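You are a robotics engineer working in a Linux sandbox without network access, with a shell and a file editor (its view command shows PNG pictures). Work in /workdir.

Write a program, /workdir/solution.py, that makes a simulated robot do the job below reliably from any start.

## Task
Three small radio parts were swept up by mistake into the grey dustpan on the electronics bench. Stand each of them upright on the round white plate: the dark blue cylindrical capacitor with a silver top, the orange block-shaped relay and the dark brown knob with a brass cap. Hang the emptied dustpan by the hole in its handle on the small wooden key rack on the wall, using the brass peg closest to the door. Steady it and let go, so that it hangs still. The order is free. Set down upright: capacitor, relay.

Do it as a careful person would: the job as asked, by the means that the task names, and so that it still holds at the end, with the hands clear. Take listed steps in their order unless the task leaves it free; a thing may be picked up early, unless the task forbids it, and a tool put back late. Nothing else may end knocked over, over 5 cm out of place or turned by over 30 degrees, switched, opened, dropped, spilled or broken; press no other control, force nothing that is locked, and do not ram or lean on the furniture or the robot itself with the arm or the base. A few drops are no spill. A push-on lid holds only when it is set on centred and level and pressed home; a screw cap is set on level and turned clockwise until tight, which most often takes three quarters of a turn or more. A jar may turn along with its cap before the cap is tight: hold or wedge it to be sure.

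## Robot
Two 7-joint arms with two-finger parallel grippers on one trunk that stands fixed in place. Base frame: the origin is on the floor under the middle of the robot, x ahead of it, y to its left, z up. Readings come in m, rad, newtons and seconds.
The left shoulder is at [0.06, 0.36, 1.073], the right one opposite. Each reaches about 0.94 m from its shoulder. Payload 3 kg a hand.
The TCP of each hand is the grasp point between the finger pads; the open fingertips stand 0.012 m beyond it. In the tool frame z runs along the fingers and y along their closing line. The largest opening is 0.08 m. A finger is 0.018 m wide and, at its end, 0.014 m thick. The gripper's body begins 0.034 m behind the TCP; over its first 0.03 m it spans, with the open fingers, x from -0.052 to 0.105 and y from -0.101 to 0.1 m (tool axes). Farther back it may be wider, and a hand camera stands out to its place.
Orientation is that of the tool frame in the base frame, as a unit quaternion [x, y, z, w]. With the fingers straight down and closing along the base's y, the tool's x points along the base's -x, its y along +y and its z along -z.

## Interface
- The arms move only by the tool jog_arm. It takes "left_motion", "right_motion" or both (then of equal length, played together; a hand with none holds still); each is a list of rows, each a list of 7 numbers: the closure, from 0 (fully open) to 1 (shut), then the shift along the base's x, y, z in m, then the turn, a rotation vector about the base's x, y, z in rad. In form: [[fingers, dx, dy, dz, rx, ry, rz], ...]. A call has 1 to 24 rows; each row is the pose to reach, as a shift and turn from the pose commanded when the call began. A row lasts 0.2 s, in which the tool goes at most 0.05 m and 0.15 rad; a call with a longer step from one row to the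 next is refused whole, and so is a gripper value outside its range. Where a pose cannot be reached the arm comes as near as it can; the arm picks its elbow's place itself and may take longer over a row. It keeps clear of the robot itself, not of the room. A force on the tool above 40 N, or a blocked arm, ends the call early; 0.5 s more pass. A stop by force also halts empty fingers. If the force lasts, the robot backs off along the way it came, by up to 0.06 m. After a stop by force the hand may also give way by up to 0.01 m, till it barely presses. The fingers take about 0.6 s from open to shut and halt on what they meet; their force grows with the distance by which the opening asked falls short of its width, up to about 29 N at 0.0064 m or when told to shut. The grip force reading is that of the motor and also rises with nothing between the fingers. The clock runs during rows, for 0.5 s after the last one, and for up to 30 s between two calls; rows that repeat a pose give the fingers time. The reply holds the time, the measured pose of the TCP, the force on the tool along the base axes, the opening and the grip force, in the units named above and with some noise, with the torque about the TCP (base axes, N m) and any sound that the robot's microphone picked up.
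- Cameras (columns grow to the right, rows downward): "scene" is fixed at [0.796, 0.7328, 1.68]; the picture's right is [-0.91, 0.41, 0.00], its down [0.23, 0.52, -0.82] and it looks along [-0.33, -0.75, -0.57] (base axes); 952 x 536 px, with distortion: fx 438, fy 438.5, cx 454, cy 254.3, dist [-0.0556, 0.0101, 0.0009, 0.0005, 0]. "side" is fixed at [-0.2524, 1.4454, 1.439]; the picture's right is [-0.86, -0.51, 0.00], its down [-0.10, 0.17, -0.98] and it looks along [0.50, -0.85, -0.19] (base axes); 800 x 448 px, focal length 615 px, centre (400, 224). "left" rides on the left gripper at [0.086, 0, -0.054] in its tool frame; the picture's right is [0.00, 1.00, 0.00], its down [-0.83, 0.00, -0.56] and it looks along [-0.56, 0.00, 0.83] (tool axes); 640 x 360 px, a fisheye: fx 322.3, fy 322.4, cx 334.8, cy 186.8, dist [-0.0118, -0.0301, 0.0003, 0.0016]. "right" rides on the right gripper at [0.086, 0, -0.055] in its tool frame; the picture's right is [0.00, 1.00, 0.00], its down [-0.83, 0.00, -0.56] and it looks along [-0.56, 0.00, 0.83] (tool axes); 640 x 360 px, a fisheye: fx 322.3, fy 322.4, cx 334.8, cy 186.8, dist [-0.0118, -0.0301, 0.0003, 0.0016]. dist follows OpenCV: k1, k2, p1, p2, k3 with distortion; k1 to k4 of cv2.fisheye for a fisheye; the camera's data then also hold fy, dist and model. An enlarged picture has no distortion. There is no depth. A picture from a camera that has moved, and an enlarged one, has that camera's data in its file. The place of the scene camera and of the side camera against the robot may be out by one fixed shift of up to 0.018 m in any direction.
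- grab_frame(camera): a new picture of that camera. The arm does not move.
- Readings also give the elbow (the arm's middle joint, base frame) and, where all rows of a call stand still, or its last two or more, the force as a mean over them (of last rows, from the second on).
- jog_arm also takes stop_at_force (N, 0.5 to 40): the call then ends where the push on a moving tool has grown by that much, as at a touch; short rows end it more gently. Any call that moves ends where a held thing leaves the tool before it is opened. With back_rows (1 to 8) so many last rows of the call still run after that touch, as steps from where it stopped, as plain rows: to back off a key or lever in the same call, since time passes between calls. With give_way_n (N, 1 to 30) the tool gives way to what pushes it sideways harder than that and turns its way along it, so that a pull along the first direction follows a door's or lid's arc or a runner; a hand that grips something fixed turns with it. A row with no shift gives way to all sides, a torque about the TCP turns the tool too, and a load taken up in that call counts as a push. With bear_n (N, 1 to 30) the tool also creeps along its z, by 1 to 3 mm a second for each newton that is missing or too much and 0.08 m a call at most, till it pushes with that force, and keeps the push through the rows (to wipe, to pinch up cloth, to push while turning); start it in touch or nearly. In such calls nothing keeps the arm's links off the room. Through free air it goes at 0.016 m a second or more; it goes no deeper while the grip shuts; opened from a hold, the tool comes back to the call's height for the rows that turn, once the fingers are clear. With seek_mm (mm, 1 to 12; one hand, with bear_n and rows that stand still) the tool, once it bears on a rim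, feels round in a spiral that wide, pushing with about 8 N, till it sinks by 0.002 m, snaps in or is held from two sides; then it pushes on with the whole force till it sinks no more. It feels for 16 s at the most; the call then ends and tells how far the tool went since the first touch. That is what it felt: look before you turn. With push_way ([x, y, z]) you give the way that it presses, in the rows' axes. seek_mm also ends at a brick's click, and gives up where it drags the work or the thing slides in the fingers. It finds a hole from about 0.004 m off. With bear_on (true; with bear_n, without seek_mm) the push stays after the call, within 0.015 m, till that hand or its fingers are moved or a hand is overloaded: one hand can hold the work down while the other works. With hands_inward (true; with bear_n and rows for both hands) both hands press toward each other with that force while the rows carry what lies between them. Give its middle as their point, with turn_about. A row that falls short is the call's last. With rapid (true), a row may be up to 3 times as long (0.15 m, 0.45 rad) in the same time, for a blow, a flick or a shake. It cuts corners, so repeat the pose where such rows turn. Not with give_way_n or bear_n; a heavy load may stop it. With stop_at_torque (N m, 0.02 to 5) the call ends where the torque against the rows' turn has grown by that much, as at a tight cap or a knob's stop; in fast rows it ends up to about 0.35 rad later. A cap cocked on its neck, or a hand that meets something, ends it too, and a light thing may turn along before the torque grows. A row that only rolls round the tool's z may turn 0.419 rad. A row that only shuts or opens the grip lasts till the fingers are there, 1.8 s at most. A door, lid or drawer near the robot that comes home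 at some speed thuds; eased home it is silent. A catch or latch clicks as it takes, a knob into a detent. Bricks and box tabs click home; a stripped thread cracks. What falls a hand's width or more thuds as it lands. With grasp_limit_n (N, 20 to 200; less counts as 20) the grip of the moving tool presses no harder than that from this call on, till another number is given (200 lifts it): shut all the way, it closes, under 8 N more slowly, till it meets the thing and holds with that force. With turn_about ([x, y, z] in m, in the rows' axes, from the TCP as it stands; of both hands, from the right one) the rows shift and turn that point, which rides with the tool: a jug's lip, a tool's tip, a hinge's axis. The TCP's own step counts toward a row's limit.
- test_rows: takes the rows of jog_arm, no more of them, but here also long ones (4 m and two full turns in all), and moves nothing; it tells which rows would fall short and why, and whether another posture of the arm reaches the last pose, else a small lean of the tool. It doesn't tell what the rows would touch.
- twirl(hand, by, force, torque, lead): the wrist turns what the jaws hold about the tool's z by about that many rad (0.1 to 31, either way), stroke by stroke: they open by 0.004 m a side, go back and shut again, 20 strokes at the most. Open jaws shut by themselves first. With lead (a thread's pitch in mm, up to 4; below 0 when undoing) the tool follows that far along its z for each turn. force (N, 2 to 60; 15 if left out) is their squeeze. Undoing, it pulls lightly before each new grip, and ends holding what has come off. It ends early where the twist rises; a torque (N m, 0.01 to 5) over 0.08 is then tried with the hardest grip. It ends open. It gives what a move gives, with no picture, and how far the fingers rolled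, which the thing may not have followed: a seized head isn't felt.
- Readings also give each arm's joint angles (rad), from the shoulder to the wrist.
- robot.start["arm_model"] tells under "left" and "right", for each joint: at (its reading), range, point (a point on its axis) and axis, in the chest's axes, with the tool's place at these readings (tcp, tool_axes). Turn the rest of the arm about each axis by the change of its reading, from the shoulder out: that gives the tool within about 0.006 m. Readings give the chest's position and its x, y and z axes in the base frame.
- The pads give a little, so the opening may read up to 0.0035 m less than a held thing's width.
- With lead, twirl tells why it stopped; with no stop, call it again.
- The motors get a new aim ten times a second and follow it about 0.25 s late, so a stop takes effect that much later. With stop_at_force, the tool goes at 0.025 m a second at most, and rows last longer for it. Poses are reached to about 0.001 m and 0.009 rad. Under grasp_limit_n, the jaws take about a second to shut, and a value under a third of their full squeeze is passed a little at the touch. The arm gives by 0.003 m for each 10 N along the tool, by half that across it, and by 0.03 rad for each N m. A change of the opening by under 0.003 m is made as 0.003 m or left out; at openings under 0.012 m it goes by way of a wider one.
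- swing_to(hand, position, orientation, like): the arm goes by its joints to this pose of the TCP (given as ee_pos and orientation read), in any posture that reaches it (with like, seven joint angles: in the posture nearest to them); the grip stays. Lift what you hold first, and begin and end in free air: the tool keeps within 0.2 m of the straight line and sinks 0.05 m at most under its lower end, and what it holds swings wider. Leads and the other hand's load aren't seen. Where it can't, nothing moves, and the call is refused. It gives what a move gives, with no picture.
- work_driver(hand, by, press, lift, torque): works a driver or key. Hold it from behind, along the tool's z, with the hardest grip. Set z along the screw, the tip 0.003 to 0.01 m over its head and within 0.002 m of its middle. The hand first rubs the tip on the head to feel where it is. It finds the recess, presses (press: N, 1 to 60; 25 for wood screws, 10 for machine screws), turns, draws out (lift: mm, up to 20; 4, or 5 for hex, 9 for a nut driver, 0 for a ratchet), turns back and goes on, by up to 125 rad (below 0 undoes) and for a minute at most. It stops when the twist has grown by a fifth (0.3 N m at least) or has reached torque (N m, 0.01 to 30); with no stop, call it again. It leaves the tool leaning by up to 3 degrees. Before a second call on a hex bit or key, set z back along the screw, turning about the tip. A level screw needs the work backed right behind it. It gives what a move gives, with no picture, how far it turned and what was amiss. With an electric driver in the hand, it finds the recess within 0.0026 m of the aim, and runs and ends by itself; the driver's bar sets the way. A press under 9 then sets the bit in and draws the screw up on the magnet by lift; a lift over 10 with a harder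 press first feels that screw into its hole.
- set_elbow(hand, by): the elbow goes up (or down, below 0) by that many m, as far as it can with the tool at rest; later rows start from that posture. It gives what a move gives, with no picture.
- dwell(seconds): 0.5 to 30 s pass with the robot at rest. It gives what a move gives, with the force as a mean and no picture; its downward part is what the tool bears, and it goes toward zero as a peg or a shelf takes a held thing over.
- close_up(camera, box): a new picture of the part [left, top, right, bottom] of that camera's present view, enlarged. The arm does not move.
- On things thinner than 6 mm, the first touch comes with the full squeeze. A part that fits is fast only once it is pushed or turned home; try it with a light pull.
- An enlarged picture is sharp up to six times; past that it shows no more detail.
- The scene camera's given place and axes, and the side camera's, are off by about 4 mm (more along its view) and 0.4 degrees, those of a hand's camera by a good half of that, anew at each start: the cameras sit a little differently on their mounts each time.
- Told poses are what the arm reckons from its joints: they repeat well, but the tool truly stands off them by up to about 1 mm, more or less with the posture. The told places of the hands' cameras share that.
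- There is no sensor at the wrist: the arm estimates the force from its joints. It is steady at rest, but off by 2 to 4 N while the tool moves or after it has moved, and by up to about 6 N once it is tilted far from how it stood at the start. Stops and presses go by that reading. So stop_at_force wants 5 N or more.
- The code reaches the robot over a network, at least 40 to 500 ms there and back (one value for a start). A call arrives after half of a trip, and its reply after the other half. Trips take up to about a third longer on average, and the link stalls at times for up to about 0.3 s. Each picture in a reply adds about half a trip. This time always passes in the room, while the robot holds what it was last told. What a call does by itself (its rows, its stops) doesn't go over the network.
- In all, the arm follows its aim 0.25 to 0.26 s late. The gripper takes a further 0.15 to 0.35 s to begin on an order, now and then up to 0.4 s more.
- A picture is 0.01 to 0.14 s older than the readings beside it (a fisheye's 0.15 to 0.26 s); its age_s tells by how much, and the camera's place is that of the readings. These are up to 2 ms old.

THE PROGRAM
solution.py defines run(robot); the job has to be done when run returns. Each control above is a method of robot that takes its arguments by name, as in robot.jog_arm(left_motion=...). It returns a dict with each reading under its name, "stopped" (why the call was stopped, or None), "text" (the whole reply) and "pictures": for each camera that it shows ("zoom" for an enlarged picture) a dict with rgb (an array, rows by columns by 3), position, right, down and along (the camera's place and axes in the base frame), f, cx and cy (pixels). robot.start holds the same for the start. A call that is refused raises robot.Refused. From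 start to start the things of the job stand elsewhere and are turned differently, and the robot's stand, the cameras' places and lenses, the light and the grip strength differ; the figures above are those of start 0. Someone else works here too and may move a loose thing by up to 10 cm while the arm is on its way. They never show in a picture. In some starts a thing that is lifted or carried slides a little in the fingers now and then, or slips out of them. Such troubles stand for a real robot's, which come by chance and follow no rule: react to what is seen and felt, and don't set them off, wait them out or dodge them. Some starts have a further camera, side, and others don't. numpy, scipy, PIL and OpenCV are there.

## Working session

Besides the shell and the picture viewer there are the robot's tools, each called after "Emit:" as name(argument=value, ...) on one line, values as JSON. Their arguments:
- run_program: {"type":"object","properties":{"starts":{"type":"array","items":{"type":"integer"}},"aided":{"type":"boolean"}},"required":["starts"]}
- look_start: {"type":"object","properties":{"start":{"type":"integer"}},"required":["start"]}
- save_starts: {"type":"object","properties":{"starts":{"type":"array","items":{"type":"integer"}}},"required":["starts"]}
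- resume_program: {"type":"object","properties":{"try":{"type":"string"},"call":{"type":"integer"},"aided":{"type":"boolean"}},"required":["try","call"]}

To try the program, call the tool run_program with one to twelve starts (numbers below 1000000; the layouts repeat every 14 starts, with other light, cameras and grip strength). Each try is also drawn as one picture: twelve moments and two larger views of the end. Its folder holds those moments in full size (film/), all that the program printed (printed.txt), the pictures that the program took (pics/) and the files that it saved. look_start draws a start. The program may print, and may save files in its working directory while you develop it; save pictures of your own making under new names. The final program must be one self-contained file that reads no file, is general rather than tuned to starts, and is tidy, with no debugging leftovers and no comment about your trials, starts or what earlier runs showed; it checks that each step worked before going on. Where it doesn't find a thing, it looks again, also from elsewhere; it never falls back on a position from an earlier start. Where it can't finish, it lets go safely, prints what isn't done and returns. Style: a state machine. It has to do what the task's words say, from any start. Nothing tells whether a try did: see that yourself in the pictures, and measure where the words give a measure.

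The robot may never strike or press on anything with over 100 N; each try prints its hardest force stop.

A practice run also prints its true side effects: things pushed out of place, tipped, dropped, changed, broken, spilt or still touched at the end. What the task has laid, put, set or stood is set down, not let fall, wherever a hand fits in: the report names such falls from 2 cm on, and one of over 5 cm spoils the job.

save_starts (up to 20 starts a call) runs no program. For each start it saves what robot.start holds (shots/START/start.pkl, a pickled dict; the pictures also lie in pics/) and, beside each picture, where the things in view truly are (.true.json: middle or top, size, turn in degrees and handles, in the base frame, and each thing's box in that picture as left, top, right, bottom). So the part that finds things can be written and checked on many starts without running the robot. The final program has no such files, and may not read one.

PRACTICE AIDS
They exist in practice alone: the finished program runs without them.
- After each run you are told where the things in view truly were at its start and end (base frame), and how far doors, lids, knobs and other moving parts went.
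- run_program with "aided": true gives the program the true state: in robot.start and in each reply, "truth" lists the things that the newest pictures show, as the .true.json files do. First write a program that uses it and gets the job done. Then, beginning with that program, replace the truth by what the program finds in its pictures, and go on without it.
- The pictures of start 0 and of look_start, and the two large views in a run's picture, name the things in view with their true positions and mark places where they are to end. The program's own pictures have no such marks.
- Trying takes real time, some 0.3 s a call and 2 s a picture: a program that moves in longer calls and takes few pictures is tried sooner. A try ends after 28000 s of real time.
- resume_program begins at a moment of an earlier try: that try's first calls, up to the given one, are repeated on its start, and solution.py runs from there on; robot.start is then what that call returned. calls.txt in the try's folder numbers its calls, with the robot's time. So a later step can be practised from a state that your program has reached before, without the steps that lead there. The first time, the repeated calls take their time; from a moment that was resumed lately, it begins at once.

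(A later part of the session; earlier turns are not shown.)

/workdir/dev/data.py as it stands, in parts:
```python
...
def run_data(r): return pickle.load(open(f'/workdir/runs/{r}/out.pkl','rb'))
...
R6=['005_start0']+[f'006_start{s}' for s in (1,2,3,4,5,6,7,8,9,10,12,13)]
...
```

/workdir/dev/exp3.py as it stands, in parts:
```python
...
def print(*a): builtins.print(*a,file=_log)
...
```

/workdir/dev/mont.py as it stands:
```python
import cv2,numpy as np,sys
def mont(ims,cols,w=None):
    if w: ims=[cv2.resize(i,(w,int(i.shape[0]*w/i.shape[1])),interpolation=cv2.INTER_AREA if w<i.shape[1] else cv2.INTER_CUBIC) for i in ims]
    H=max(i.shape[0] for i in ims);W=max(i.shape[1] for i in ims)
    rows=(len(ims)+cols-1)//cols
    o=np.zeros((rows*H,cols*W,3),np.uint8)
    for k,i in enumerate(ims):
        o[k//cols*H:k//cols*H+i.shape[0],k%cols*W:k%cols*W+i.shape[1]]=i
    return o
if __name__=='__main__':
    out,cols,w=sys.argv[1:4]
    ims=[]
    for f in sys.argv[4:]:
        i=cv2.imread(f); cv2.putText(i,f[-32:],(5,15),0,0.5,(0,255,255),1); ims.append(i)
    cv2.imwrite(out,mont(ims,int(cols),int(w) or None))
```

```bash
cd /workdir && cat src/80_job.py; cat dev/wrap.py; cat dev/build.sh
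```

```text
# ---------------------------------------------------------------- the job

class Job:
    """The state machine. Each state is a method that returns the next state, or None at the end."""

    PARTS = (RELAY, KNOB, CAPACITOR)
    LIFT = 0.062
    GRIP_HEIGHT = 0.0175
    # Overviews of the bench: the point looked at (bench frame), distance, yaw and lean.
    OVERVIEWS = [((0.15, -0.27), 0.4, 0, 20), ((0.16, -0.26), 0.4, -80, 15), ((0.3, -0.17), 0.35, -50, 15),
                 ((0.12, -0.5), 0.3, -40, 0), ((0.1, -0.12), 0.35, -120, 15)]

    def __init__(self, robot):
        self.rig = Rig(robot)
        self.hand = self.rig.left
        self.bench = self.pan = self.plate = None
        self.part = self.grip = self.set_downs = None
        self.poses, self.stood, self.decoys = {}, set(), []
        self.hung = False
        self.tries = Counter()

    def run(self):
        state = self.find_bench
        while state:
            log('STATE', state.__name__, self.part and self.part.name, self.rig.reading['time_s'], round(time.process_time()))  #DBG
            try:
                state = state()
            except (Trouble, self.rig.robot.Refused) as trouble:
                print(f"{state.__name__}: {trouble}")
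                log('TROUBLE', trouble)  #DBG
                state = self.back_off if self.may_try("recovery", 5) else None

    def may_try(self, what, times):
        self.tries[what] += 1
        return self.tries[what] <= times

    # ---- what is known of the bench

    def down(self, yaw, lean=0.0):
        return self.bench.R @ fingers_down(yaw, lean)

    def note(self, part, pose):
        self.poses[part] = pose
        self.rig.obstacles[part] = placed(pose, part.box)

    def forget(self, part):
        self.poses.pop(part, None)
        self.rig.obstacles.pop(part, None)
        self.stood.discard(part)

    def from_plate(self, point):
        return np.linalg.norm((point - self.plate.p)[..., :2], axis=-1)

    def in_pan(self, point):
        x, y, _ = np.moveaxis(self.pan.local(point), -1, 0)
        return within(x, y, 0, PAN_LENGTH - 0.01, -PAN_HALF, PAN_HALF) & (not self.hung)

    def floor(self, point):
        """The height of whatever a part at that point rests on."""
        if self.from_plate(point) < PLATE_RADIUS:
            return np.interp(self.from_plate(point), (WELL_RADIUS, PLATE_RADIUS), (PLATE_WELL_Z, PLATE_RIM_Z))
        return BENCH_Z + PAN_FLOOR * self.in_pan(point)

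    def likely(self, part, points):
        """How likely a part is at these points: most in the pan or on the plate, less on the bench."""
        x, y, _ = np.moveaxis(self.bench.local(points), -1, 0)
        weights = 0.4 * (within(x, y, 0, 0.24, -0.59, 0) | within(x, y, 0, 0.48, -0.33, 0))
        weights[(self.from_plate(points) < PLATE_RADIUS - 0.01) | self.in_pan(points)] = 1
        for kind, place in self.decoys:
            if kind is part:
                weights[np.linalg.norm((points - place)[..., :2], axis=-1) < 0.02] = 0
        return weights

    def look_over_bench(self, parts):
        """Find the plate, the pan and the parts, from as many overviews as it takes."""
        views, places, plate_support, pan_support = [], None, 0, float(self.hung)
        for point, distance, yaw, lean in self.OVERVIEWS:
            point = self.bench((*point, BENCH_Z))
            way = self.hand.way_to([[self.hand.aimed(point, distance - nearer, self.down(yaw + swing, lean))]
                                    for nearer, swing in product((0, 0.06), (0, 20, -20))], detours=10)
            if not way:
                continue
            self.hand.move(*way.path)
            views.append(self.hand.look())
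            plate, support = find_plate(views[-1], self.bench)
            if support > max(plate_support, 0.55):
                self.plate, plate_support = plate, support
                self.rig.obstacles["plate"] = placed(plate, PLATE_BOXES)
            pan, support = find_pan(views[-1], self.bench)
            if support > max(pan_support, 0.5):
                self.pan, pan_support = pan, support
                self.rig.obstacles["pan"] = placed(pan, PAN_BOXES)
            log('   plate, pan', round(plate_support, 2), round(support, 2))  #DBG
            if plate_support and pan_support and len(views) > 1:
                frame = self.bench * Pose((0.2, -0.3, BENCH_Z + 0.015))
                places = {part: spot_part(part, views, frame, 0.36, partial(self.likely, part)) for part in parts}
                if all(place is not None for place in places.values()):
                    break
        if places is None:
            raise Trouble("the plate or the dustpan isn't to be seen")
        for part, place in places.items():
            if place is None or part not in self.poses or np.linalg.norm((place - self.poses[part].p)[:2]) > 0.012:
                self.forget(part)
                if place is not None:
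                    self.note(part, Pose(place))
        check(self)  #DBG

    def park(self, hand):
        side = 1 if hand is self.rig.left else -1
        hand.travel([[Pose((x, side * y, 1.42), fingers_down(0))]
                     for x, y in ((0.3, 0.5), (0.3, 0.3), (0.22, 0.3), (0.25, 0.2))[side < 0:]], room=0.025)

    # ---- states: looking

    def find_bench(self):
        hands = (self.rig.left, self.rig.right)
        views = [hand.view(self.rig.robot.start["pictures"][hand.name]) for hand in hands]
        self.bench, support = find_bench(views)
        for yaw in (25, -50, 25):
            if support > 0.7:
                break
            for hand in hands:
                hand.move(Pose(hand.pose.p + 0.015 * Z, turn(Z, yaw) @ hand.pose.R @ turn(Y, 6)), pace=0.5)
            self.bench, support = find_bench([hand.look() for hand in hands])
        log('   bench', round(support, 2))  #DBG
        if support <= 0.7:
            return None
        self.rig.obstacles["furniture"] = placed(self.bench, FURNITURE)
        middle = self.bench((0.15, -0.3, BENCH_Z))
        self.hand = min(hands, key=lambda hand: np.linalg.norm(hand.arm.points[1] - middle))
        return self.survey

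    def survey(self):
        """Look over the bench and choose what to do next."""
        self.park(self.hand.other)
        self.hand.fingers(Hand.OPENING)
        self.look_over_bench(self.PARTS)
        if any(part not in self.poses for part in self.PARTS):
            self.decoys.clear()
            if len(self.stood) == len(self.poses):
                raise Trouble("a part isn't to be seen")
        return self.next_part() or None

    def next_part(self):
        self.part = next((part for part in self.PARTS if part in self.poses and part not in self.stood), None)
        return self.part and self.inspect

    def inspect(self):
        """Look closely at the part, from more sides if need be, until it's clear how it rests."""
        hand, part = self.hand, self.part
        place, views, looked = self.poses[part].p, [], []
        yaws = [-20, -50, 10, -80, 40, -110, 70] if self.from_plate(place) < PLATE_RADIUS else [-80, -110, -50]
        yaws += [-140, -170, 100, 70, 40, 10, -20]
        while len(looked) < 4:
            yaws.sort(key=lambda yaw: -min([90] + [abs((yaw - before + 180) % 360 - 180) for before in looked]))
            choices = [(yaw, far, lean) for yaw in yaws for far, lean in ((0.18, 0), (0.15, 0), (0.2, -20))]
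            chosen = hand.travel([[hand.aimed(place, far, self.down(yaw, lean))] for yaw, far, lean in choices])
            looked.append(choices[chosen][0])
            views.append(hand.zoom(place, 0.055))
            spot = spot_part(part, views, Pose(place), 0.06)
            if spot is None:
                support = 0
                break
            pose, support, lead = read_part(part, views, spot, self.floor(spot))
            log('   read', part.name, looked, pose.p, round(tilt(pose.R[:, 2])), round(support, 2), round(lead, 2))  #DBG
            place = pose.p
            if support > 0.55 and lead > 0.2:
                break
        if support < 0.45:
            self.decoys.append((part, place))
            self.forget(part)
            raise Trouble(f"the {part.name} isn't where it seemed to be")
        self.note(part, pose)
        check(self)  #DBG
        if tilt(pose.R[:, 2]) < 15 and self.from_plate(pose.p) < WELL_RADIUS - 0.012:
            self.stood.add(part)
            return self.next_part() or self.survey
        return self.pick

    # ---- planning for a part

    def grips(self, pose, leans):
        """Free grips on the part at that pose, as (tool pose, opening, gap to the obstacles)."""
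        part, up = self.part, pose.R[:, 2]
        if part is not RELAY and abs(up[2]) > 0.9:
            yaws = heading(self.bench.R[:, 0]) + np.arange(0, 360, 20)
        else:
            yaws = heading(up if abs(up[2]) < 0.7 else pose.R[:, 0]) + np.arange(0, 360, 90)
        point = pose.p + 0.004 * up
        point[2] = max(self.floor(pose.p) + self.GRIP_HEIGHT, pose.p[2] + 0.004)
        grips = []
        for yaw, lean in product(yaws, leans):
            grip = Pose(point, fingers_down(yaw, lean))
            width = np.ptp(grip.local(pose(part.points))[:, 1])
            for opening in (width + 0.016, width + 0.007):
                gap = min(self.hand.gap(grip.shifted(rise * Z), opening, part) for rise in (0, 0.015, 0.03))
                if gap > 0.001:
                    grips.append(Grip(grip, opening, gap, lean))
        return grips

    def awkwardness(self, tool):
        """How far (degrees) a tool pose is turned from the easiest one for work on the bench."""
        return np.degrees(np.linalg.norm(rotvec(tool.R @ self.down(-30).T)))

    def landings(self, pose, grip, spots, lean):
        """Free tool poses with that lean which set the part, taken by the grip, down on a spot."""
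        held, landings = grip.pose.inverse() * pose, []
        for spot, yaw in product(spots, (0, -30, 30, -60, 60, -90, -120, 90, -150)):
            R = self.down(yaw, lean)
            lowest = (held(self.part.points) @ R[2]).min()
            tool = Pose(spot - R @ held.p, R).at_height(self.floor(spot) - lowest)
            if all(self.hand.gap(tool.shifted(rise * Z), grip.opening + 0.006, self.part) > 0.0015
                   for rise in (0.002, 0.03)):
                landings.append(tool)
            if len(landings) == 12:
                break
        return landings

    def roomy(self, spots, room):
        others = [pose.p for part, pose in self.poses.items() if part is not self.part]
        return [spot for spot in spots if all(np.linalg.norm((spot - other)[:2]) > room for other in others)]

    def plate_spots(self):
        rings = [circle(0.036, count=3) @ turn(Z, -90), circle(0.04, count=12), [(0, 0, 0)]]
        spots = Pose(self.plate.p, self.bench.R)(np.vstack(rings))
        return self.roomy(spots, 0.052) or self.roomy(spots, 0.036)

    def spare_spots(self):
        """Level places, besides the plate, with room round them."""
        spots = self.bench([(x, y, BENCH_Z) for x in (0.15, 0.25, 0.36) for y in (-0.2, -0.12)])
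        if not self.hung:
            spots = [*self.pan([(0.125, y, 0) for y in (0.015, -0.015, 0.045, -0.045)]),
                     *(spot for spot in spots if ball_gap(np.array([[*spot, 0.03]]), self.rig.obstacles["pan"]) > 0)]
        return [spot for spot in self.roomy(spots, 0.045) if self.from_plate(spot) > PLATE_RADIUS + 0.03]

    def plans(self, pose):
        """Pairs of a grip and the landings that go with it, the most useful first.

        An upright part goes to the plate. Any other is turned up by leaning the hand one way to take
        it and the other way to set it down; failing that it is shifted to where there is more room."""
        def ease(grip):
            return self.awkwardness(grip.pose) + 2 * abs(grip.lean) - 2e4 * min(grip.gap, 0.004) - 3e3 * grip.opening

        upright = tilt(pose.R[:, 2]) < 25
        if not upright:
            held_up = lambda grip: grip.pose.R.T @ pose.R[:, 2]
            for first, second in ((-28, 46), (46, -28), (-20, 46), (-28, 38), (38, -28), (46, -20)):
                for grip in sorted(self.grips(pose, [first]), key=ease):
                    if tilt(fingers_down(0, second) @ held_up(grip)) < tilt(pose.R[:, 2]) - 55:
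                        yield grip, self.landings(pose, grip, self.spare_spots() + self.plate_spots()[:3], second)
        for grip in sorted(self.grips(pose, (0, 20, -20)), key=ease):
            landings = self.landings(pose, grip, self.plate_spots() if upright else self.spare_spots(), grip.lean)
            if not upright:
                self.rig.random.shuffle(landings)
            yield grip, landings

    # ---- states: the parts

    def pick(self):
        hand, part, pose = self.hand, self.part, self.poses[self.part]
        if not self.may_try(part, 9):
            return None
        for grip, landings in self.plans(pose):
            above = grip.pose.shifted(self.LIFT * Z)
            way = landings and hand.way_to([[above, grip.pose]])
            if way and any(hand.trace(way.posture, [tool.shifted(self.LIFT * Z), tool], 0.01, links_only=True) is not None
                           for tool in landings):
                break
        else:
            raise Trouble(f"there is no way to take the {part.name}")
        log('   grip', round(heading(self.bench.R.T @ grip.pose.R[:, 1]) - 90), grip[1:], len(landings))  #DBG
        hand.move(*way.path)
        hand.fingers(grip.opening)
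        _, support = fit([hand.zoom(pose.p, 0.045)], tone, silhouette(part.solids, 0.0015), pose, SLIDE, (0.003, 0.003), 0.25)
        log('   still there', round(support, 2))  #DBG
        if support < 0.4:
            self.forget(part)
            return self.survey
        if hand.creep(grip.pose.p - hand.pose.p, 0.005, 9):
            raise Trouble(f"the fingers met something beside the {part.name}")
        hand.fingers(0)
        log('   width', hand.width)  #DBG
        if not 0.011 < hand.width < 0.033:
            hand.fingers(grip.opening)
            raise Trouble(f"the fingers missed the {part.name}")
        self.grip, self.taken_at, self.set_downs = grip, pose, landings
        self.forget(part)
        hand.load = placed(grip.pose.inverse() * pose, part.box)
        hand.move(above, pace=0.4)
        return self.carry

    def carry(self):
        """Bring the part over its landing and see that the plate or pan is still there."""
        hand = self.hand
        self.landing = self.set_downs[hand.travel([[tool.shifted(self.LIFT * Z), tool] for tool in self.set_downs],
                                                  room=0.008, pace=0.7)]
        if self.from_plate(self.landing.p) < PLATE_RADIUS:
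            plate, support = find_plate(hand.look(), self.bench)
            log('   plate again', (plate.p - self.plate.p) * 1e3, round(support, 2))  #DBG
            if support < 0.3 or self.from_plate(plate.p) > 0.008:
                self.look_over_bench([part for part in self.PARTS if part is not self.part])
                self.set_downs = self.landings(self.taken_at, self.grip, self.plate_spots(), self.grip.lean)
                if self.may_try("plate", 3):
                    return self.carry
        return self.set_down

    def set_down(self):
        hand = self.hand
        if hand.width < 0.008:
            raise Trouble(f"the {self.part.name} slipped out")
        hand.move(self.landing.shifted(0.022 * Z), pace=0.5)
        touched = hand.creep(-0.016 * Z, 0.003, 6) or hand.creep(-0.02 * Z, 0.001, 5)
        if touched and hand.pose.p[2] > self.landing.p[2] + 0.003:
            touched = hand.creep((self.landing.p[2] - 0.012 - hand.pose.p[2]) * Z, 0.001, 5)
        log('   touch', (hand.pose.p - self.landing.p) * 1e3, hand.reading('wrist_force'), touched)  #DBG
        if not touched:
            raise Trouble(f"the {self.part.name} met no ground")
        self.note(self.part, self.landing * self.grip.pose.inverse() * self.taken_at)
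        hand.fingers(self.grip.opening)
        hand.load = NO_BOXES
        hand.move(self.landing.shifted(self.LIFT * Z), pace=0.5)
        hand.fingers(Hand.OPENING)
        return self.inspect

    def back_off(self):
        hand = self.hand
        if hand.width < 0.008:
            hand.load = NO_BOXES
        if hand.pose.p[2] < BENCH_Z + 0.1:
            hand.move(hand.pose.at_height(BENCH_Z + 0.1), pace=0.5)
        return self.survey


def run(robot):
    Job(robot).run()

import time, pickle, traceback
np.set_printoptions(precision=3,suppress=True,linewidth=200)
_log=open('log.txt','w',buffering=1); _T={}; _out=[]; _state=['']
def log(*a):
    if a[0]=='STATE': _state[0]=' '.join(map(str,a[1:3]))
    print(*a,file=_log)
_N={'capacitor':'capacitor','relay':'relay','knob':'spare knob'}
def keep(hand,p):
    p=dict(p); p.update(truth=dict(_T),tool=(hand.pose.p,hand.pose.R),hand=hand.name,cast=hand.cast,offset=hand.offset,width=hand.width,state=_state[0],joints=hand.joints); _out.append(p); log('   pic',len(_out)-1)
def check(job):
    o=[]
    for part,pose in job.poses.items():
        t=_T.get(_N[part.name])
        if t: o+=[part.name,np.round((pose.p-t['centre'])*1e3),t['tilt']]
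    if o: log('   check',*o)
class _Spy:
    def __init__(s,r): s.r=r; s.start=r.start; s.Refused=r.Refused; s.see(r.start); s.n=0
    def see(s,r):
        for t in r.get('truth',[]):
            if t['name'] not in ('capacitor','relay','spare knob','side plate','dustpan','right key peg'): continue
            o=_T.get(t['name'])
            if o and 'centre' in t and (np.linalg.norm(np.subtract(o['centre'],t['centre']))>0.0025): log('      moved',t['name'],t['centre'],t['yaw'],t['tilt'])
            _T[t['name']]=t
    def __getattr__(s,n):
        def f(**k):
            r=getattr(s.r,n)(**k); s.n+=1; s.see(r)
            if r.get('stopped'): log('   STOP call',s.n,r['stopped'][:90],r.get('left_wrist_force'),r.get('right_wrist_force'))
            for l in r['text'].split('\n'):
                if 'sound' in l or 'thud' in l: log('   SOUND',l)
            return r
        return f
_run=run
def run(robot):
    try: _run(_Spy(robot))
    except Exception: log(traceback.format_exc()); print(traceback.format_exc()[-600:])
    finally: pickle.dump(_out,open('out.pkl','wb'))
#!/bin/bash
cd /workdir
if [ "$1" = final ]; then cat src/*.py | grep -v '#DBG' > solution.py; else cat src/*.py dev/wrap.py $1 > solution.py; fi
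python -m py_compile solution.py; python -m pyflakes solution.py 2>/dev/null; wc -l solution.py
```

```bash
cd /workdir && cat dev/data.py; cat dev/pics.py; cat dev/multi.py; ls runs shots dev
```

```text
import pickle,glob,json,sys,time,os
sys.path.insert(0,'/workdir/dev')
from mont import mont
log=keep=lambda *a:None
for f in sorted(glob.glob('/workdir/src/*.py')): exec(compile(open(f).read(),f,'exec'))
np.set_printoptions(precision=3,suppress=True,linewidth=200)
def true_bench(T):
    yaw=T['right key peg']['yaw']+180; B=turn(Z,round(yaw/45)*45)
    return Pose(np.array(T['right key peg']['top'])*[1,1,0]+B@[0.11,0.674,0],B)
def true_pan(T):
    B=turn(Z,T['dustpan']['yaw']); return Pose(np.array(T['dustpan']['centre']),B).shifted(-0.043*B[:,0]).at_height(BENCH_Z)
def shot(s):
    d=pickle.load(open(f'/workdir/shots/{s}/start.pkl','rb')); th={}
    for f in glob.glob(f'/workdir/shots/{s}/pics/*.true.json'):
        for t in json.load(open(f))['things']: th[t['name']]=t
    return d,th
def run_data(r): return pickle.load(open(f'/workdir/runs/{r}/out.pkl','rb'))
def err(a,b): 
    e=b.inverse()*a; return np.round([e.p[0]*1e3,e.p[1]*1e3,heading(e.R[:,0])],1)
def bgr(p): return np.ascontiguousarray(p['rgb'][...,::-1])
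def dots(im,v,P,col=(0,255,0),r=1):
    for q in v.pixels(P): cv2.circle(im,(int(q[0]*8),int(q[1]*8)),int(r*8),col,-1,cv2.LINE_AA,3)
def draw(im,v,outline,pose,col=(0,255,0),r=1): dots(im,v,pose(outline(pose.local(v.eye.p))[0]),col,r)
def label(im,t): cv2.putText(im,t,(5,22),0,0.7,(0,255,255),2); return im
def show(ims,cols,w=None): cv2.imwrite('/workdir/view/a.png',mont(ims,cols,w))
R6=['005_start0']+[f'006_start{s}' for s in (1,2,3,4,5,6,7,8,9,10,12,13)]
R9=[f'009_start{s}' for s in (1,2,11,12,15,19)]
def tool_of(d,h): return Pose(d[h+'_ee_pos'],Rotation.from_quat(d[h+'_orientation']).as_matrix())
_c=pickle.load(open('/tmp/calib.pkl','rb')) if os.path.exists('/tmp/calib.pkl') else {}
def calib(s,h):
    if (s,h) not in _c:
        d,T=shot(s); p=d['pictures'][h]; _c[s,h]=(colour_cast(p),mount_offset(View(p),tool_of(d,h))[0]); pickle.dump(_c,open('/tmp/calib.pkl','wb'))
    return _c[s,h]
def cview(r,p,h=None):
    s=int(r.split('start')[1]); h=h or ('right' if s%14==4 else 'left'); w,e=calib(s,h)
    v=View(p,w); v.eye.p+=p['tool'][1]@e; return v
def pics(r): return pickle.load(open('/workdir/runs/'+r.replace('_','_start')+'/out.pkl','rb'))
def pview(p):
    v=View(p,p['cast']); t=Pose(*p['tool']); v.eye=v.eye.shifted(t.R@p['offset']); v.hide(placed(t,finger_boxes(p['width']))); return v
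class Mock:
    """kinematic stand-in for planning tests"""
    class Refused(Exception): pass
    def __init__(s,d): s.start=d; s.r=dict(d); s.arms={h:Arm(d['arm_model'][h],Pose(d['chest position'],np.array(d['chest axes']).T)) for h in HANDS}; s.n=0
    def put(s,h,q):
        t=s.arms[h].forward(q)[0]; s.r.update({h+'_joint angles':q,h+'_ee_pos':t.p,h+'_orientation':Rotation.from_matrix(t.R).as_quat()})
    def jog_arm(s,**k):
        s.n+=1
        for h in HANDS:
            if h+'_motion' in k:
                q=np.array(s.r[h+'_joint angles']); t0=s.arms[h].forward(q)[0]
                for row in k[h+'_motion']:
                    q2=s.arms[h].solve(t0.stepped(np.array(row[1:])),q); q=q if q2 is None else q2
                s.put(h,q); s.r[h+'_gripper_width']=0.08*(1-row[0]); s.r['time_s']+=0.2*len(k[h+'_motion'])+0.5
        s.r['stopped']=None; return dict(s.r)
def mock_job(s):
    d,T=shot(s); Hand.calibrate=lambda *a:None; m=Mock(d); j=Job(m); j.find_bench()
    j.pan=true_pan(T); j.plate=Pose(T['side plate']['centre']).at_height(PLATE_RIM_Z)
    j.rig.obstacles.update(pan=placed(j.pan,PAN_BOXES),plate=placed(j.plate,PLATE_BOXES))
    for n,k in (('relay',RELAY),('spare knob',KNOB),('capacitor',CAPACITOR)): j.note(k,Pose(T[n]['centre'],turn(Z,T[n]['yaw'])))
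    return j,T
import pickle,sys,cv2,numpy as np
sys.path.insert(0,'/workdir/dev')
from mont import mont
cols,w=int(sys.argv[1]),int(sys.argv[2])
ims=[]
for a in sys.argv[3:]:
    r,ns=a.split(':'); d=pickle.load(open('/workdir/runs/'+r.replace('_','_start')+'/out.pkl','rb'))
    for n in ns.split(','):
        p=d[int(n)]; i=np.ascontiguousarray(p['rgb'][...,::-1]); cv2.putText(i,f"{r}:{n} {p['state']}",(5,20),0,0.7,(0,255,255),2); ims.append(i)
if any(i.shape[0]==360 for i in ims): ims=[i if i.shape[0]==360 else cv2.copyMakeBorder(cv2.resize(i,(360,360),interpolation=cv2.INTER_AREA),0,0,140,140,0) for i in ims]
cv2.imwrite('/workdir/view/a.png',mont(ims,cols,w))
import pickle,sys,cv2,numpy as np
sys.path.insert(0,'/workdir/dev')
from mont import mont
cols,w=int(sys.argv[1]),int(sys.argv[2])
ims=[];C={}
for a in sys.argv[3:]:
    r,n=a.split(':')
    if r not in C: C[r]=pickle.load(open('/workdir/runs/'+r+'/out.pkl','rb'))
    i=np.ascontiguousarray(C[r][n]['rgb'][...,::-1]); cv2.putText(i,a,(5,20),0,0.7,(0,255,255),2); ims.append(i)
cv2.imwrite('/workdir/view/a.png',mont(ims,cols,w))
dev:
build.sh
col.py
data.py
exp1.py
exp2.py
exp3.py
head.py
lib0.py
mont.py
multi.py
pics.py
proto.py
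reach.py
room.py
show.py
t1.py
t2.py
t3.py
t4.py
t5.py
t6.py
tri.py
wrap.py

runs:
002_start0
003_start0
004_start0
005_start0
006_start1
006_start10
006_start12
006_start13
006_start2
006_start3
006_start4
006_start5
006_start6
006_start7
006_start8
006_start9
007_start0
008_start5
009_start1
009_start11
009_start12
009_start15
009_start19
009_start2
010_start0
010_start4
011_start4
011_start7
011_start8
011_start9

shots:
0
1
10
11
12
13
14
15
16
17
18
19
2
3
4
5
6
7
8
9
```

```bash
cd /workdir && grep -v '   pic\|spot\|calibrate' runs/011_start4/log.txt | cut -c1-170 | head -120
```

```text
STATE find_bench None 0.0 1
   bench 0.98
STATE survey None 0.0 2
   way left 0 4 4 1 0.025 [ 0.726 -0.838 -0.471  1.67  -0.433  2.206  0.13 ]
   way right 0 6 10 1 0.012 [0.104 0.028 0.256 1.739 0.113 1.703 0.352]
   plate, pan 1.0 0.82
   way right 0 6 10 1 0.012 [ 0.139 -0.033  0.28   1.888  0.279  1.234  1.723]
   plate, pan 1.0 0.86
   check relay [-4. -0. -1.] 4 knob [-5. -1.  3.] 0 capacitor [-5.  1. -1.] 0
STATE inspect relay 14.8 3
   way right 0 30 4 1 0.012 [ 0.258  0.48   0.233  1.673 -0.127  1.003  1.924]
   read relay [-80] [ 0.669 -0.081  0.874] 8 0.75 0.38
   check relay [ 0. -1. -2.] 4 knob [-5. -1.  3.] 0 capacitor [-5.  1. -1.] 0
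STATE pick relay 18.2 3
   way right 0 1 4 1 0.012 [ 0.15   0.419  0.304  1.952 -0.555  0.533  0.894]
   grip -3 (np.float64(0.04643921432201241), np.float64(0.003145507260638003), -20) 12
   still there 0.79
   width 0.0279
      moved relay [0.669, -0.08, 0.938] 88.0 4
STATE carry relay 34.0 4
   way right 1 12 4 3 0.008 [-0.158 -0.296  0.208  2.834  0.671  0.356 -1.083]
      moved relay [0.466, -0.356, 0.943] 121.0 4
   plate again [1.324 1.11  0.   ] 0.82
STATE set_down relay 38.7 4
      moved relay [0.466, -0.357, 0.902] 121.0 5
      moved relay [0.466, -0.357, 0.887] 121.0 5
      moved relay [0.466, -0.358, 0.878] 121.0 5
   STOP call 18 stopped in row 12 (right hand): the force on the tool changed by as much as was asked; the [-0.1, 0.2, -1.4] [-0.8, 1.3, 2.2]
   touch [-0.341 -0.561 -3.045] [-0.8  1.3  2.2] stopped in row 12 (right hand): the force on the tool changed by as much as was asked; the commanded pose now lies on the
STATE inspect relay 50.9 4
   way right 1 42 4 2 0.009 [-0.458 -0.256  0.485  2.669  0.183  0.708  0.218]
   read relay [-20] [ 0.466 -0.357  0.877] 0 0.88 0.4
   check knob [-5. -1.  3.] 0 capacitor [-5.  1. -1.] 0 relay [ 0.  1. -0.] 0
STATE inspect knob 54.3 5
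   way right 6 30 4 1 0.012 [-0.112  0.403  0.7    1.902 -0.316  0.949  1.603]
   read knob [-50] [ 0.611 -0.06   0.871] 0 0.99 0.24
   check knob [ 1.  0. -1.] 0 capacitor [-5.  1. -1.] 0 relay [ 0.  1. -0.] 0
STATE pick knob 58.7 5
TROUBLE there is no way to take the knob
STATE back_off knob 58.7 12
STATE survey knob 58.7 12
   way left 0 4 4 1 0.025 [ 0.729 -0.84  -0.472  1.67  -0.434  2.207  0.132]
   way right 0 6 10 1 0.012 [-0.477  0.041  0.85   1.739  0.095  1.701  0.369]
   plate, pan 1.0 0.8
   way right 0 6 10 1 0.012 [-0.401 -0.046  0.808  1.887  0.305  1.24   1.705]
   plate, pan 1.0 0.85
   check knob [ 1.  0. -1.] 0 capacitor [-5.  1. -1.] 0 relay [ 0.  1. -0.] 0
STATE inspect knob 75.2 13
   way right 6 30 4 1 0.012 [-0.141  0.438  0.735  1.88  -0.356  0.957  1.623]
   read knob [-50] [ 0.611 -0.06   0.871] 0 0.99 0.24
   check knob [ 1.  0. -1.] 0 capacitor [-5.  1. -1.] 0 relay [ 0.  1. -0.] 0
STATE pick knob 78.5 14
TROUBLE there is no way to take the knob
STATE back_off knob 78.5 21
STATE survey knob 78.5 21
   way left 0 4 4 1 0.025 [ 0.728 -0.839 -0.471  1.67  -0.433  2.206  0.131]
   way right 0 6 10 1 0.012 [-0.637  0.051  1.017  1.74   0.085  1.7    0.378]
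   plate, pan 1.0 0.8
   way right 0 6 10 1 0.012 [-0.615 -0.06   1.014  1.886  0.324  1.245  1.692]
   plate, pan 1.0 0.86
   check knob [ 1.  0. -1.] 0 capacitor [-5.  1. -1.] 0 relay [ 0.  1. -0.] 0
STATE inspect knob 94.7 21
   way right 6 30 4 1 0.012 [-0.25   0.49   0.865  1.875 -0.445  0.982  1.679]
   read knob [-50] [ 0.611 -0.06   0.871] 0 0.99 0.24
   check knob [ 1.  0. -1.] 0 capacitor [-5.  1. -1.] 0 relay [ 0.  1. -0.] 0
STATE pick knob 98.1 22
TROUBLE there is no way to take the knob
STATE back_off knob 98.1 29
STATE survey knob 98.1 29
   way left 0 4 4 1 0.025 [ 0.727 -0.839 -0.471  1.67  -0.433  2.206  0.131]
   way right 0 6 10 1 0.005 [-1.003  0.161  1.447  1.741 -0.007  1.696  0.462]
   plate, pan 1.0 0.8
   way right 0 6 10 1 0.012 [-1.035 -0.186  1.369  1.876  0.46   1.291  1.599]
   plate, pan 1.0 0.87
   check knob [ 1.  0. -1.] 0 capacitor [-5.  1. -1.] 0 relay [ 0.  1. -0.] 0
STATE inspect knob 114.4 30
   way right 0 30 4 1 0.012 [-1.71  -0.643  2.082  1.818  0.639  1.07   1.52 ]
   read knob [-80] [ 0.611 -0.06   0.871] 0 0.96 0.23
   check knob [ 1. -0. -1.] 0 capacitor [-5.  1. -1.] 0 relay [ 0.  1. -0.] 0
STATE pick knob 117.5 30
   way right 0 1 4 1 0.012 [-1.848 -0.564  2.251  1.874  0.533  0.96   0.504]
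   grip -20 (np.float64(0.04151576625255657), np.float64(0.0054999999999998765), 0) 12
   still there 0.8
   width 0.0163
      moved spare knob [0.61, -0.059, 0.934] 90.0 0
STATE carry knob 131.4 30
   way right 0 12 4 1 0.008 [-1.139 -0.385  1.295  2.542  0.537  0.785  1.302]
      moved spare knob [0.498, -0.302, 0.936] 20.0 1
   plate again [ 1.663 -0.114  0.   ] 0.77
STATE set_down knob 136.7 30
      moved spare knob [0.497, -0.302, 0.896] 20.0 0
      moved spare knob [0.497, -0.302, 0.88] 20.0 0
      moved spare knob [0.497, -0.302, 0.874] 20.0 0
   STOP call 57 stopped in row 9 (right hand): the force on the tool changed by as much as was asked; the  [0.0, 0.2, -0.9] [-1.2, 0.7, 1.6]
   touch [-0.299  0.513  0.2  ] [-1.2  0.7  1.6] stopped in row 9 (right hand): the force on the tool changed by as much as was asked; the commanded pose now lies on the 
STATE inspect knob 148.5 30
   way right 1 42 4 1 0.012 [-0.907 -0.231  1.059  2.56   0.307  0.72   0.25 ]
   read knob [-20] [ 0.498 -0.301  0.874] 0 0.97 0.24
   check capacitor [-5.  1. -1.] 0 relay [ 0.  1. -0.] 0 knob [1. 1. 0.] 0
STATE inspect capacitor 152.4 31
   way right 0 30 4 1 0.012 [-1.503 -0.4    1.997  2.096  0.46   0.926  1.627]
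   read capacitor [-80] [ 0.551 -0.08   0.876] 0 0.92 0.69
   check capacitor [ 1. -0. -0.] 0 relay [ 0.  1. -0.] 0 knob [1. 1. 0.] 0
STATE pick capacitor 156.2 31
   way right 0 1 4 1 0.012 [-1.722 -0.352  2.211  2.133  0.384  0.83   0.248]
   way right 0 1 4 1 0.012 [-1.669 -0.38   2.153  2.13   0.428  0.843  0.568]
   way right 0 1 4 1 0.012 [-1.669 -0.38   2.153  2.13   0.428  0.843  0.568]
   way right 0 1 4 1 0.012 [-1.722 -0.352  2.211  2.133  0.384  0.83   0.248]
   way right 0 1 4 1 0.012 [-1.93  -0.485  2.286  1.906  0.616  1.267  0.413]
   way right 0 1 4 1 0.012 [-1.774 -0.329  2.267  2.135  0.346  0.821 -0.075]
   way right 0 1 4 1 0.012 [-1.774 -0.329  2.267  2.135  0.346  0.821 -0.075]
   way right 0 1 4 1 0.012 [-1.957 -0.511  2.33   1.846  0.504  1.32   0.151]
   way right 0 1 4 1 0.012 [-1.93  -0.485  2.286  1.906  0.616  1.267  0.413]
   way right 0 1 4 1 0.012 [-1.961 -0.518  2.366  1.817  0.385  1.329 -0.11 ]
   way right 0 1 4 1 0.012 [-1.957 -0.511  2.33   1.846  0.504  1.32   0.151]
   way right 0 1 4 1 0.012 [-1.961 -0.518  2.366  1.817  0.385  1.329 -0.11 ]
   way right 0 1 4 2 0.012 [-2.013 -0.261  2.517  2.143  0.213  0.796 -2.777]
   way right 0 1 4 2 0.012 [-2.112 -0.245  2.62   2.144  0.171  0.791 -2.399]
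   way right 0 1 4 2 0.012 [-2.3   -0.4    2.731  1.86   0.315  1.254 -2.863]
   way right 0 1 4 2 0.012 [-2.086 -0.454  2.486  1.853  0.422  1.287 -2.936]
```

View /workdir/start0/pics/000_scene.png

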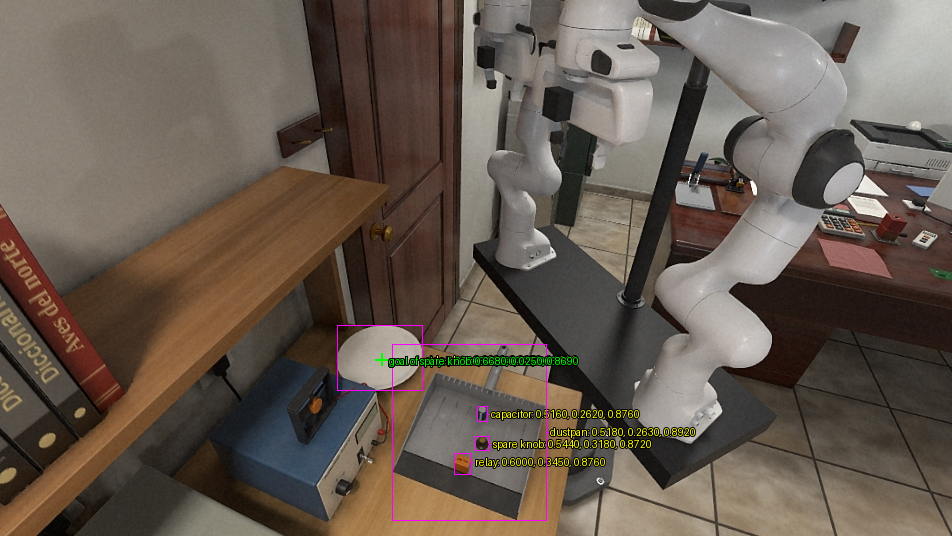

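```bash
cd /workdir && cat dev/proto.py | tail -90
```

```text
import builtins
_log=open('log.txt','w',buffering=1)
def print(*a): builtins.print(*a,file=_log)
import pickle
CAM=np.array([0.086,0,-0.055]); AL=np.array([-0.5634,0,0.8262])
def run(robot):
    np.set_printoptions(precision=4,suppress=True,linewidth=200)
    out={}
    try: go(robot,out)
    except Trouble as e: print('TROUBLE',e)
    finally: pickle.dump(out,open('out.pkl','wb'))
def go(robot,out):
    rig=Rig(robot); T={}
    def upd(r):
        for t in r.get('truth',[]):
            o=T.get(t['name'])
            if o and 'centre' in t and np.linalg.norm(np.subtract(o['centre'],t['centre']))>0.0025: print('      moved',t['name'],t['centre'],t['yaw'],t['tilt'])
            T[t['name']]=t
    upd(robot.start)
    def rep(h,n): upd(rig.reading); print(n,rig.reading['time_s'],rig.pose(h).p,rig.force(h),rig.width(h),rig.reading[h+'_grasp_force'],rig.reading['stopped'] or '',[l for l in rig.reading['text'].split('\n') if 'sound' in l or 'hear' in l])
    def grab(h,n):
        r=robot.grab_frame(camera=h); upd(r); p=r['pictures'][h]; p['truth']=dict(T); out[n]=p
        if h in HANDS: p['tool']=(rig.pose(h).p,rig.pose(h).R)
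    def zoom(h,n,P,half):
        p=dict(robot.start['pictures'][h]); t=rig.pose(h); R=t.R
        p.update(position=t(CAM),right=R[:,1],along=R@AL,down=np.cross(R@AL,R[:,1]))
        c=np.clip(View(p).project(P),half,[640-half,360-half])
        r=robot.close_up(camera=h,box=[int(c[0]-half),int(c[1]-half),int(c[0]+half),int(c[1]+half)]); upd(r)
        p=r['pictures']['zoom']; p['truth']=dict(T); p['tool']=(t.p,t.R); out[n]=p
    yaw=T['dustpan']['yaw']; B=turn(Z,yaw)
    rig.bench=Pose(np.array(T['right key peg']['top'])*[1,1,0]+B@[0.12,0.674,0],B)
    h='left' if yaw>20 else 'right'; o=HANDS[h=='left']
    park={'left':Pose((0.3,0.5,1.42),fingers_down(20)),'right':Pose((0.3,-0.3,1.42),fingers_down(0))}
    rig.travel(o,park[o])
    pan=Pose(np.array(T['dustpan']['centre']),B).shifted(-0.043*B[:,0]).at_height(BENCH_Z)
    R=fingers_down(yaw,15); P=pan((0.08,0,0)); rig.travel(h,Pose(P-R@(CAM+AL*0.33),R)); grab(h,'survey'); zoom(h,'surveyz',P,150)
    for n,zz,off in (('capacitor',0.881,(0.0,-0.03)),('spare knob',0.881,(0.035,0.018)),('relay',0.881,(-0.035,0.018))):
        c=np.array(T[n]['centre']); g=Pose((c[0],c[1],zz),fingers_down(yaw))
        rig.closure[h]=0.3; rig.travel(h,g.shifted(0.06*Z),room=0.02); zoom(h,n+' hover',c,90); rep(h,n)
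        c=np.array(T[n]['centre']); g=Pose((c[0],c[1],zz),fingers_down(yaw))
        rig.move(h,g.shifted(0.05*Z),g,pace=0.4); rig.fingers(h,0); rep(h,' closed')
        rig.move(h,g.shifted(0.065*Z),pace=0.5); rep(h,' lifted')
        s=Pose(np.array(T['side plate']['centre'])+B@[*off,0],g.R).at_height(zz+0.065)
        rig.travel(h,s,room=0.01); grab(h,n+' over'); rep(h,' over')
        s=Pose(np.array(T['side plate']['centre'])+B@[*off,0],g.R)
        rig.move(h,s.at_height(zz+0.015),pace=0.5)
        rig.creep(h,-0.02*Z,0.001,5); rep(h,' touch')
        rig.fingers(h,rig.width(h)+0.016); rep(h,' open'); rig.move(h,s.at_height(zz+0.065),pace=0.5); rig.fingers(h,0.08); grab(h,n+' placed')
        print('   ',T[n])
    rig.travel(h,Pose(pan((0,0,0.25)),fingers_down(yaw)),room=0.01)
    if h=='left': rig.travel(h,park[h])
    h='right'
    B2=turn(Z,T['dustpan']['yaw']); pan=Pose(np.array(T['dustpan']['centre']),B2).shifted(-0.043*B2[:,0]).at_height(BENCH_Z)
    grip=Pose((-0.046,0,0.047),fingers_down(0,12)); hole=np.array([-0.114,0,0.0545])
    tip=np.array(T['right key peg']['top'])+B@[0,0.0245,0.002]
    def hung(p,t): 
        R=B@turn(X,t)@np.c_[-Z,-X,Y]; return Pose(np.array(p)-R@hole,R)
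    ax=hung(tip,12).R[:,2]
    for k,du in enumerate((0.04,-0.06)):
        rig.travel(h,hung(tip+0.12*ax+du*B[:,0]+0.06*Z,12)*grip,room=0.02); grab(h,f'rack{k}'); zoom(h,f'rackz{k}',tip+0.04*B[:,0],150)
    rig.closure[h]=0.3
    rig.travel(h,(pan*grip).shifted(0.08*Z)); grab(h,'handle'); zoom(h,'handlez',pan((-0.06,0,0.05)),170)
    rig.move(h,pan*grip,pace=0.4); grab(h,'pre'); rig.fingers(h,0); rep(h,'pan closed'); grab(h,'held0')
    rig.move(h,(pan*grip).shifted(0.07*Z),pace=0.3); rep(h,'pan lifted'); grab(h,'held1'); print(T['dustpan'])
    pts=np.vstack([lattice(np.linspace(0.02,0.2,6),np.linspace(-0.1,0.1,6),[0.022])])
    rig.load[h]=np.c_[grip.local(pts),np.full(len(pts),0.03)]
    rig.travel(h,hung(tip+0.08*ax-0.04*B[:,0],12)*grip,pace=0.6,tries=150); rep(h,'pan front'); grab(h,'held2'); print(T['dustpan'],rig.joints(h))
    zoom(h,'peg1',tip,80)
    rig.move(h,hung(tip+0.02*ax,12)*grip,pace=0.3); rep(h,'pan near'); grab(h,'held3'); zoom(h,'peg2',tip,80)
    rig.creep(h,-0.045*ax,0.002,5); rep(h,'in'); grab(h,'held4'); zoom(h,'peg3',tip,80); grab('scene','scene'); print(T['dustpan'])
    if rig.reading['stopped']: return
    rig.creep(h,-0.002*Z,0.0005,5); rep(h,'down')
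    rig.fingers(h,0.035); rep(h,'open'); grab(h,'rel1'); print(T['dustpan'])
    rig.fingers(h,0.06)
    rig.move(h,rig.pose(h).shifted(0.1*B[:,1]),pace=0.3); grab(h,'rel2'); print(T['dustpan']); rig.wait(1);grab(h,'rel3'); print(T['dustpan'])
```

```bash
cd /workdir && python dev/multi.py 3 640 006_start1:rack0 006_start1:rack1 006_start3:rack0 006_start3:rack1 006_start4:rack0 006_start4:rack1
```

```text
Traceback (most recent call last):
  File "/workdir/dev/multi.py", line 9, in <module>
    i=np.ascontiguousarray(C[r][n]['rgb'][...,::-1]); cv2.putText(i,a,(5,20),0,0.7,(0,255,255),2); ims.append(i)
                           ~~~~^^^
KeyError: 'rack0'
```

View /workdir/view/a.png

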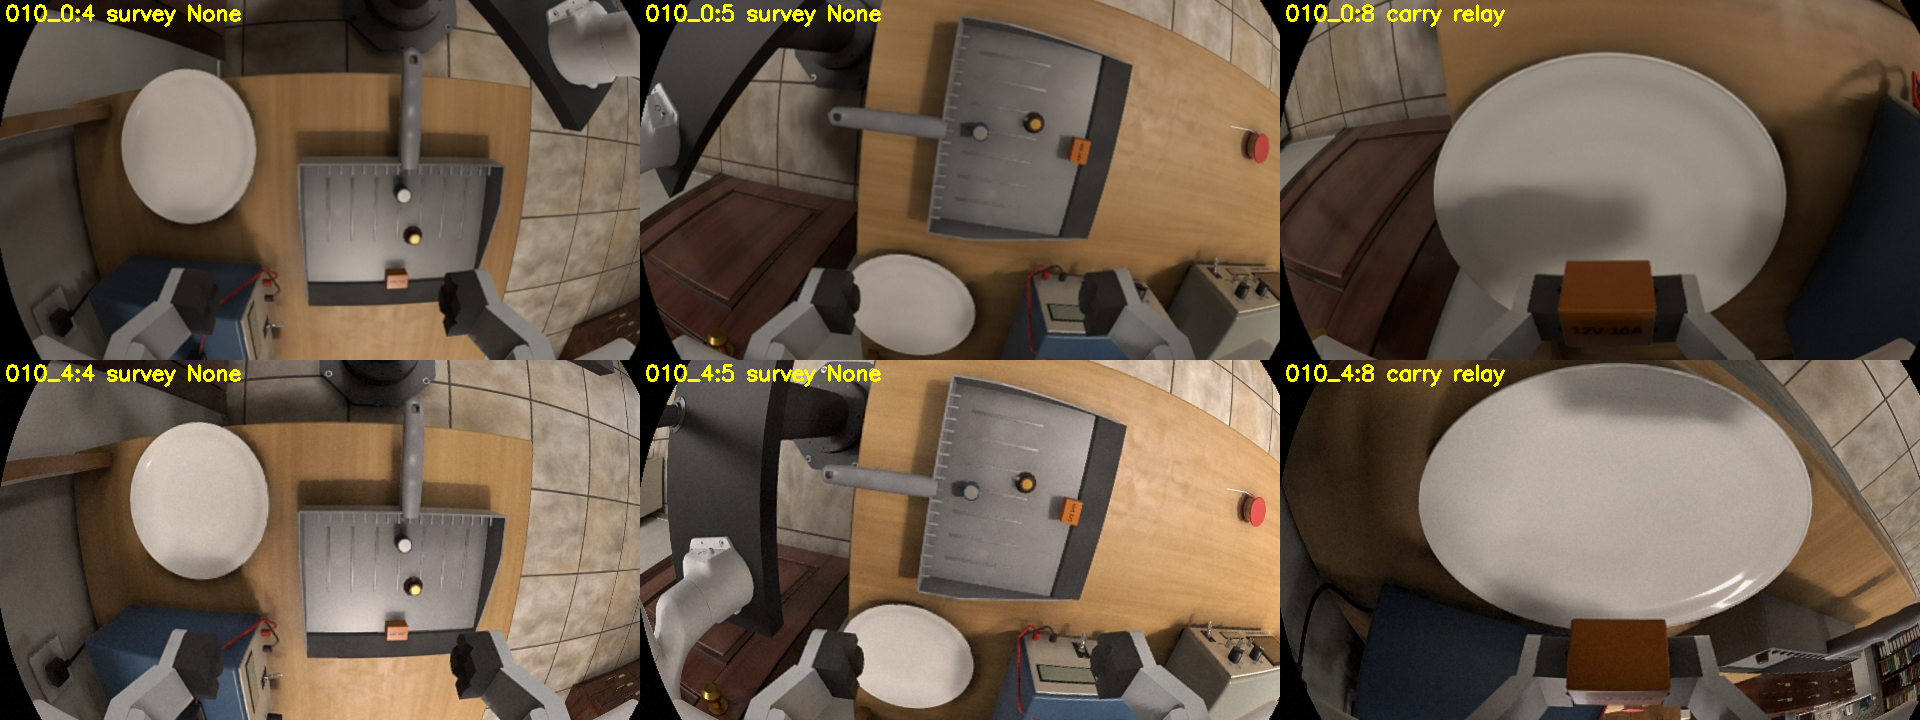

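```bash
cd /workdir && python - <<'E'
import sys; sys.path.insert(0,'dev')
from data import *
for r in R6:
    d=run_data(r); print(r,[k for k in d if k.startswith(('rack','hand','pre','held','peg','rel','scene'))])
E
python dev/multi.py 3 640 006_start2:rack0 006_start2:rack1 006_start3:rack0 006_start3:rack1 006_start4:rack0 006_start4:rack1
```

```text
005_start0 ['relay hover', 'relay over', 'relay placed', 'handle', 'handlez', 'pre', 'held0', 'held1', 'held2', 'peg1', 'held3', 'peg2', 'held4', 'peg3', 'scene', 'rel1', 'rel2', 'rel3']
006_start1 ['relay hover', 'relay over', 'relay placed', 'rack0', 'rackz0', 'rack1', 'rackz1', 'handle', 'handlez', 'pre', 'held0', 'held1', 'held2', 'peg1', 'held3', 'peg2', 'held4', 'peg3', 'scene', 'rel1', 'rel2', 'rel3']
006_start2 ['relay hover', 'relay over', 'relay placed', 'rack0', 'rackz0', 'rack1', 'rackz1', 'handle', 'handlez', 'pre', 'held0', 'held1', 'held2', 'peg1', 'held3', 'peg2', 'held4', 'peg3', 'scene', 'rel1', 'rel2', 'rel3']
006_start3 ['relay hover', 'relay over', 'relay placed', 'rack0', 'rackz0', 'rack1', 'rackz1', 'handle', 'handlez', 'pre', 'held0', 'held1', 'held2', 'peg1', 'held3', 'peg2', 'held4', 'peg3', 'scene']
006_start4 []
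006_start5 ['relay hover', 'relay over', 'relay placed', 'rack0', 'rackz0', 'rack1', 'rackz1', 'handle', 'handlez', 'pre', 'held0', 'held1', 'held2', 'peg1', 'held3', 'peg2', 'held4', 'peg3', 'scene']
006_start6 ['relay hover', 'relay over', 'relay placed', 'rack0', 'rackz0', 'rack1', 'rackz1', 'handle', 'handlez', 'pre', 'held0', 'held1', 'held2', 'peg1', 'held3', 'peg2', 'held4', 'peg3', 'scene', 'rel1', 'rel2', 'rel3']
006_start7 []
006_start8 ['relay hover', 'relay over', 'relay placed', 'rack0', 'rackz0', 'rack1', 'rackz1', 'handle', 'handlez', 'pre', 'held0', 'held1', 'held2', 'peg1', 'held3', 'peg2', 'held4', 'peg3', 'scene', 'rel1', 'rel2', 'rel3']
006_start9 ['relay hover', 'relay over', 'relay placed', 'rack0', 'rackz0', 'rack1', 'rackz1', 'handle', 'handlez', 'pre', 'held0', 'held1', 'held2', 'peg1', 'held3', 'peg2', 'held4', 'peg3', 'scene', 'rel1', 'rel2', 'rel3']
006_start10 ['relay hover', 'relay over', 'relay placed', 'rack0', 'rackz0', 'rack1', 'rackz1', 'handle', 'handlez', 'pre', 'held0', 'held1', 'held2', 'peg1', 'held3', 'peg2', 'held4', 'peg3', 'scene']
006_start12 ['relay hover', 'relay over', 'relay placed', 'rack0', 'rackz0', 'rack1', 'rackz1', 'handle', 'handlez', 'pre', 'held0', 'held1', 'held2', 'peg1', 'held3', 'peg2', 'held4', 'peg3', 'scene', 'rel1', 'rel2', 'rel3']
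006_start13 ['relay hover', 'relay over', 'relay placed', 'rack0', 'rackz0', 'rack1', 'rackz1', 'handle', 'handlez', 'pre', 'held0', 'held1', 'held2', 'peg1', 'held3', 'peg2', 'held4', 'peg3', 'scene']Traceback (most recent call last):
  File "/workdir/dev/multi.py", line 9, in <module>
    i=np.ascontiguousarray(C[r][n]['rgb'][...,::-1]); cv2.putText(i,a,(5,20),0,0.7,(0,255,255),2); ims.append(i)
                           ~~~~^^^
KeyError: 'rack0'
```

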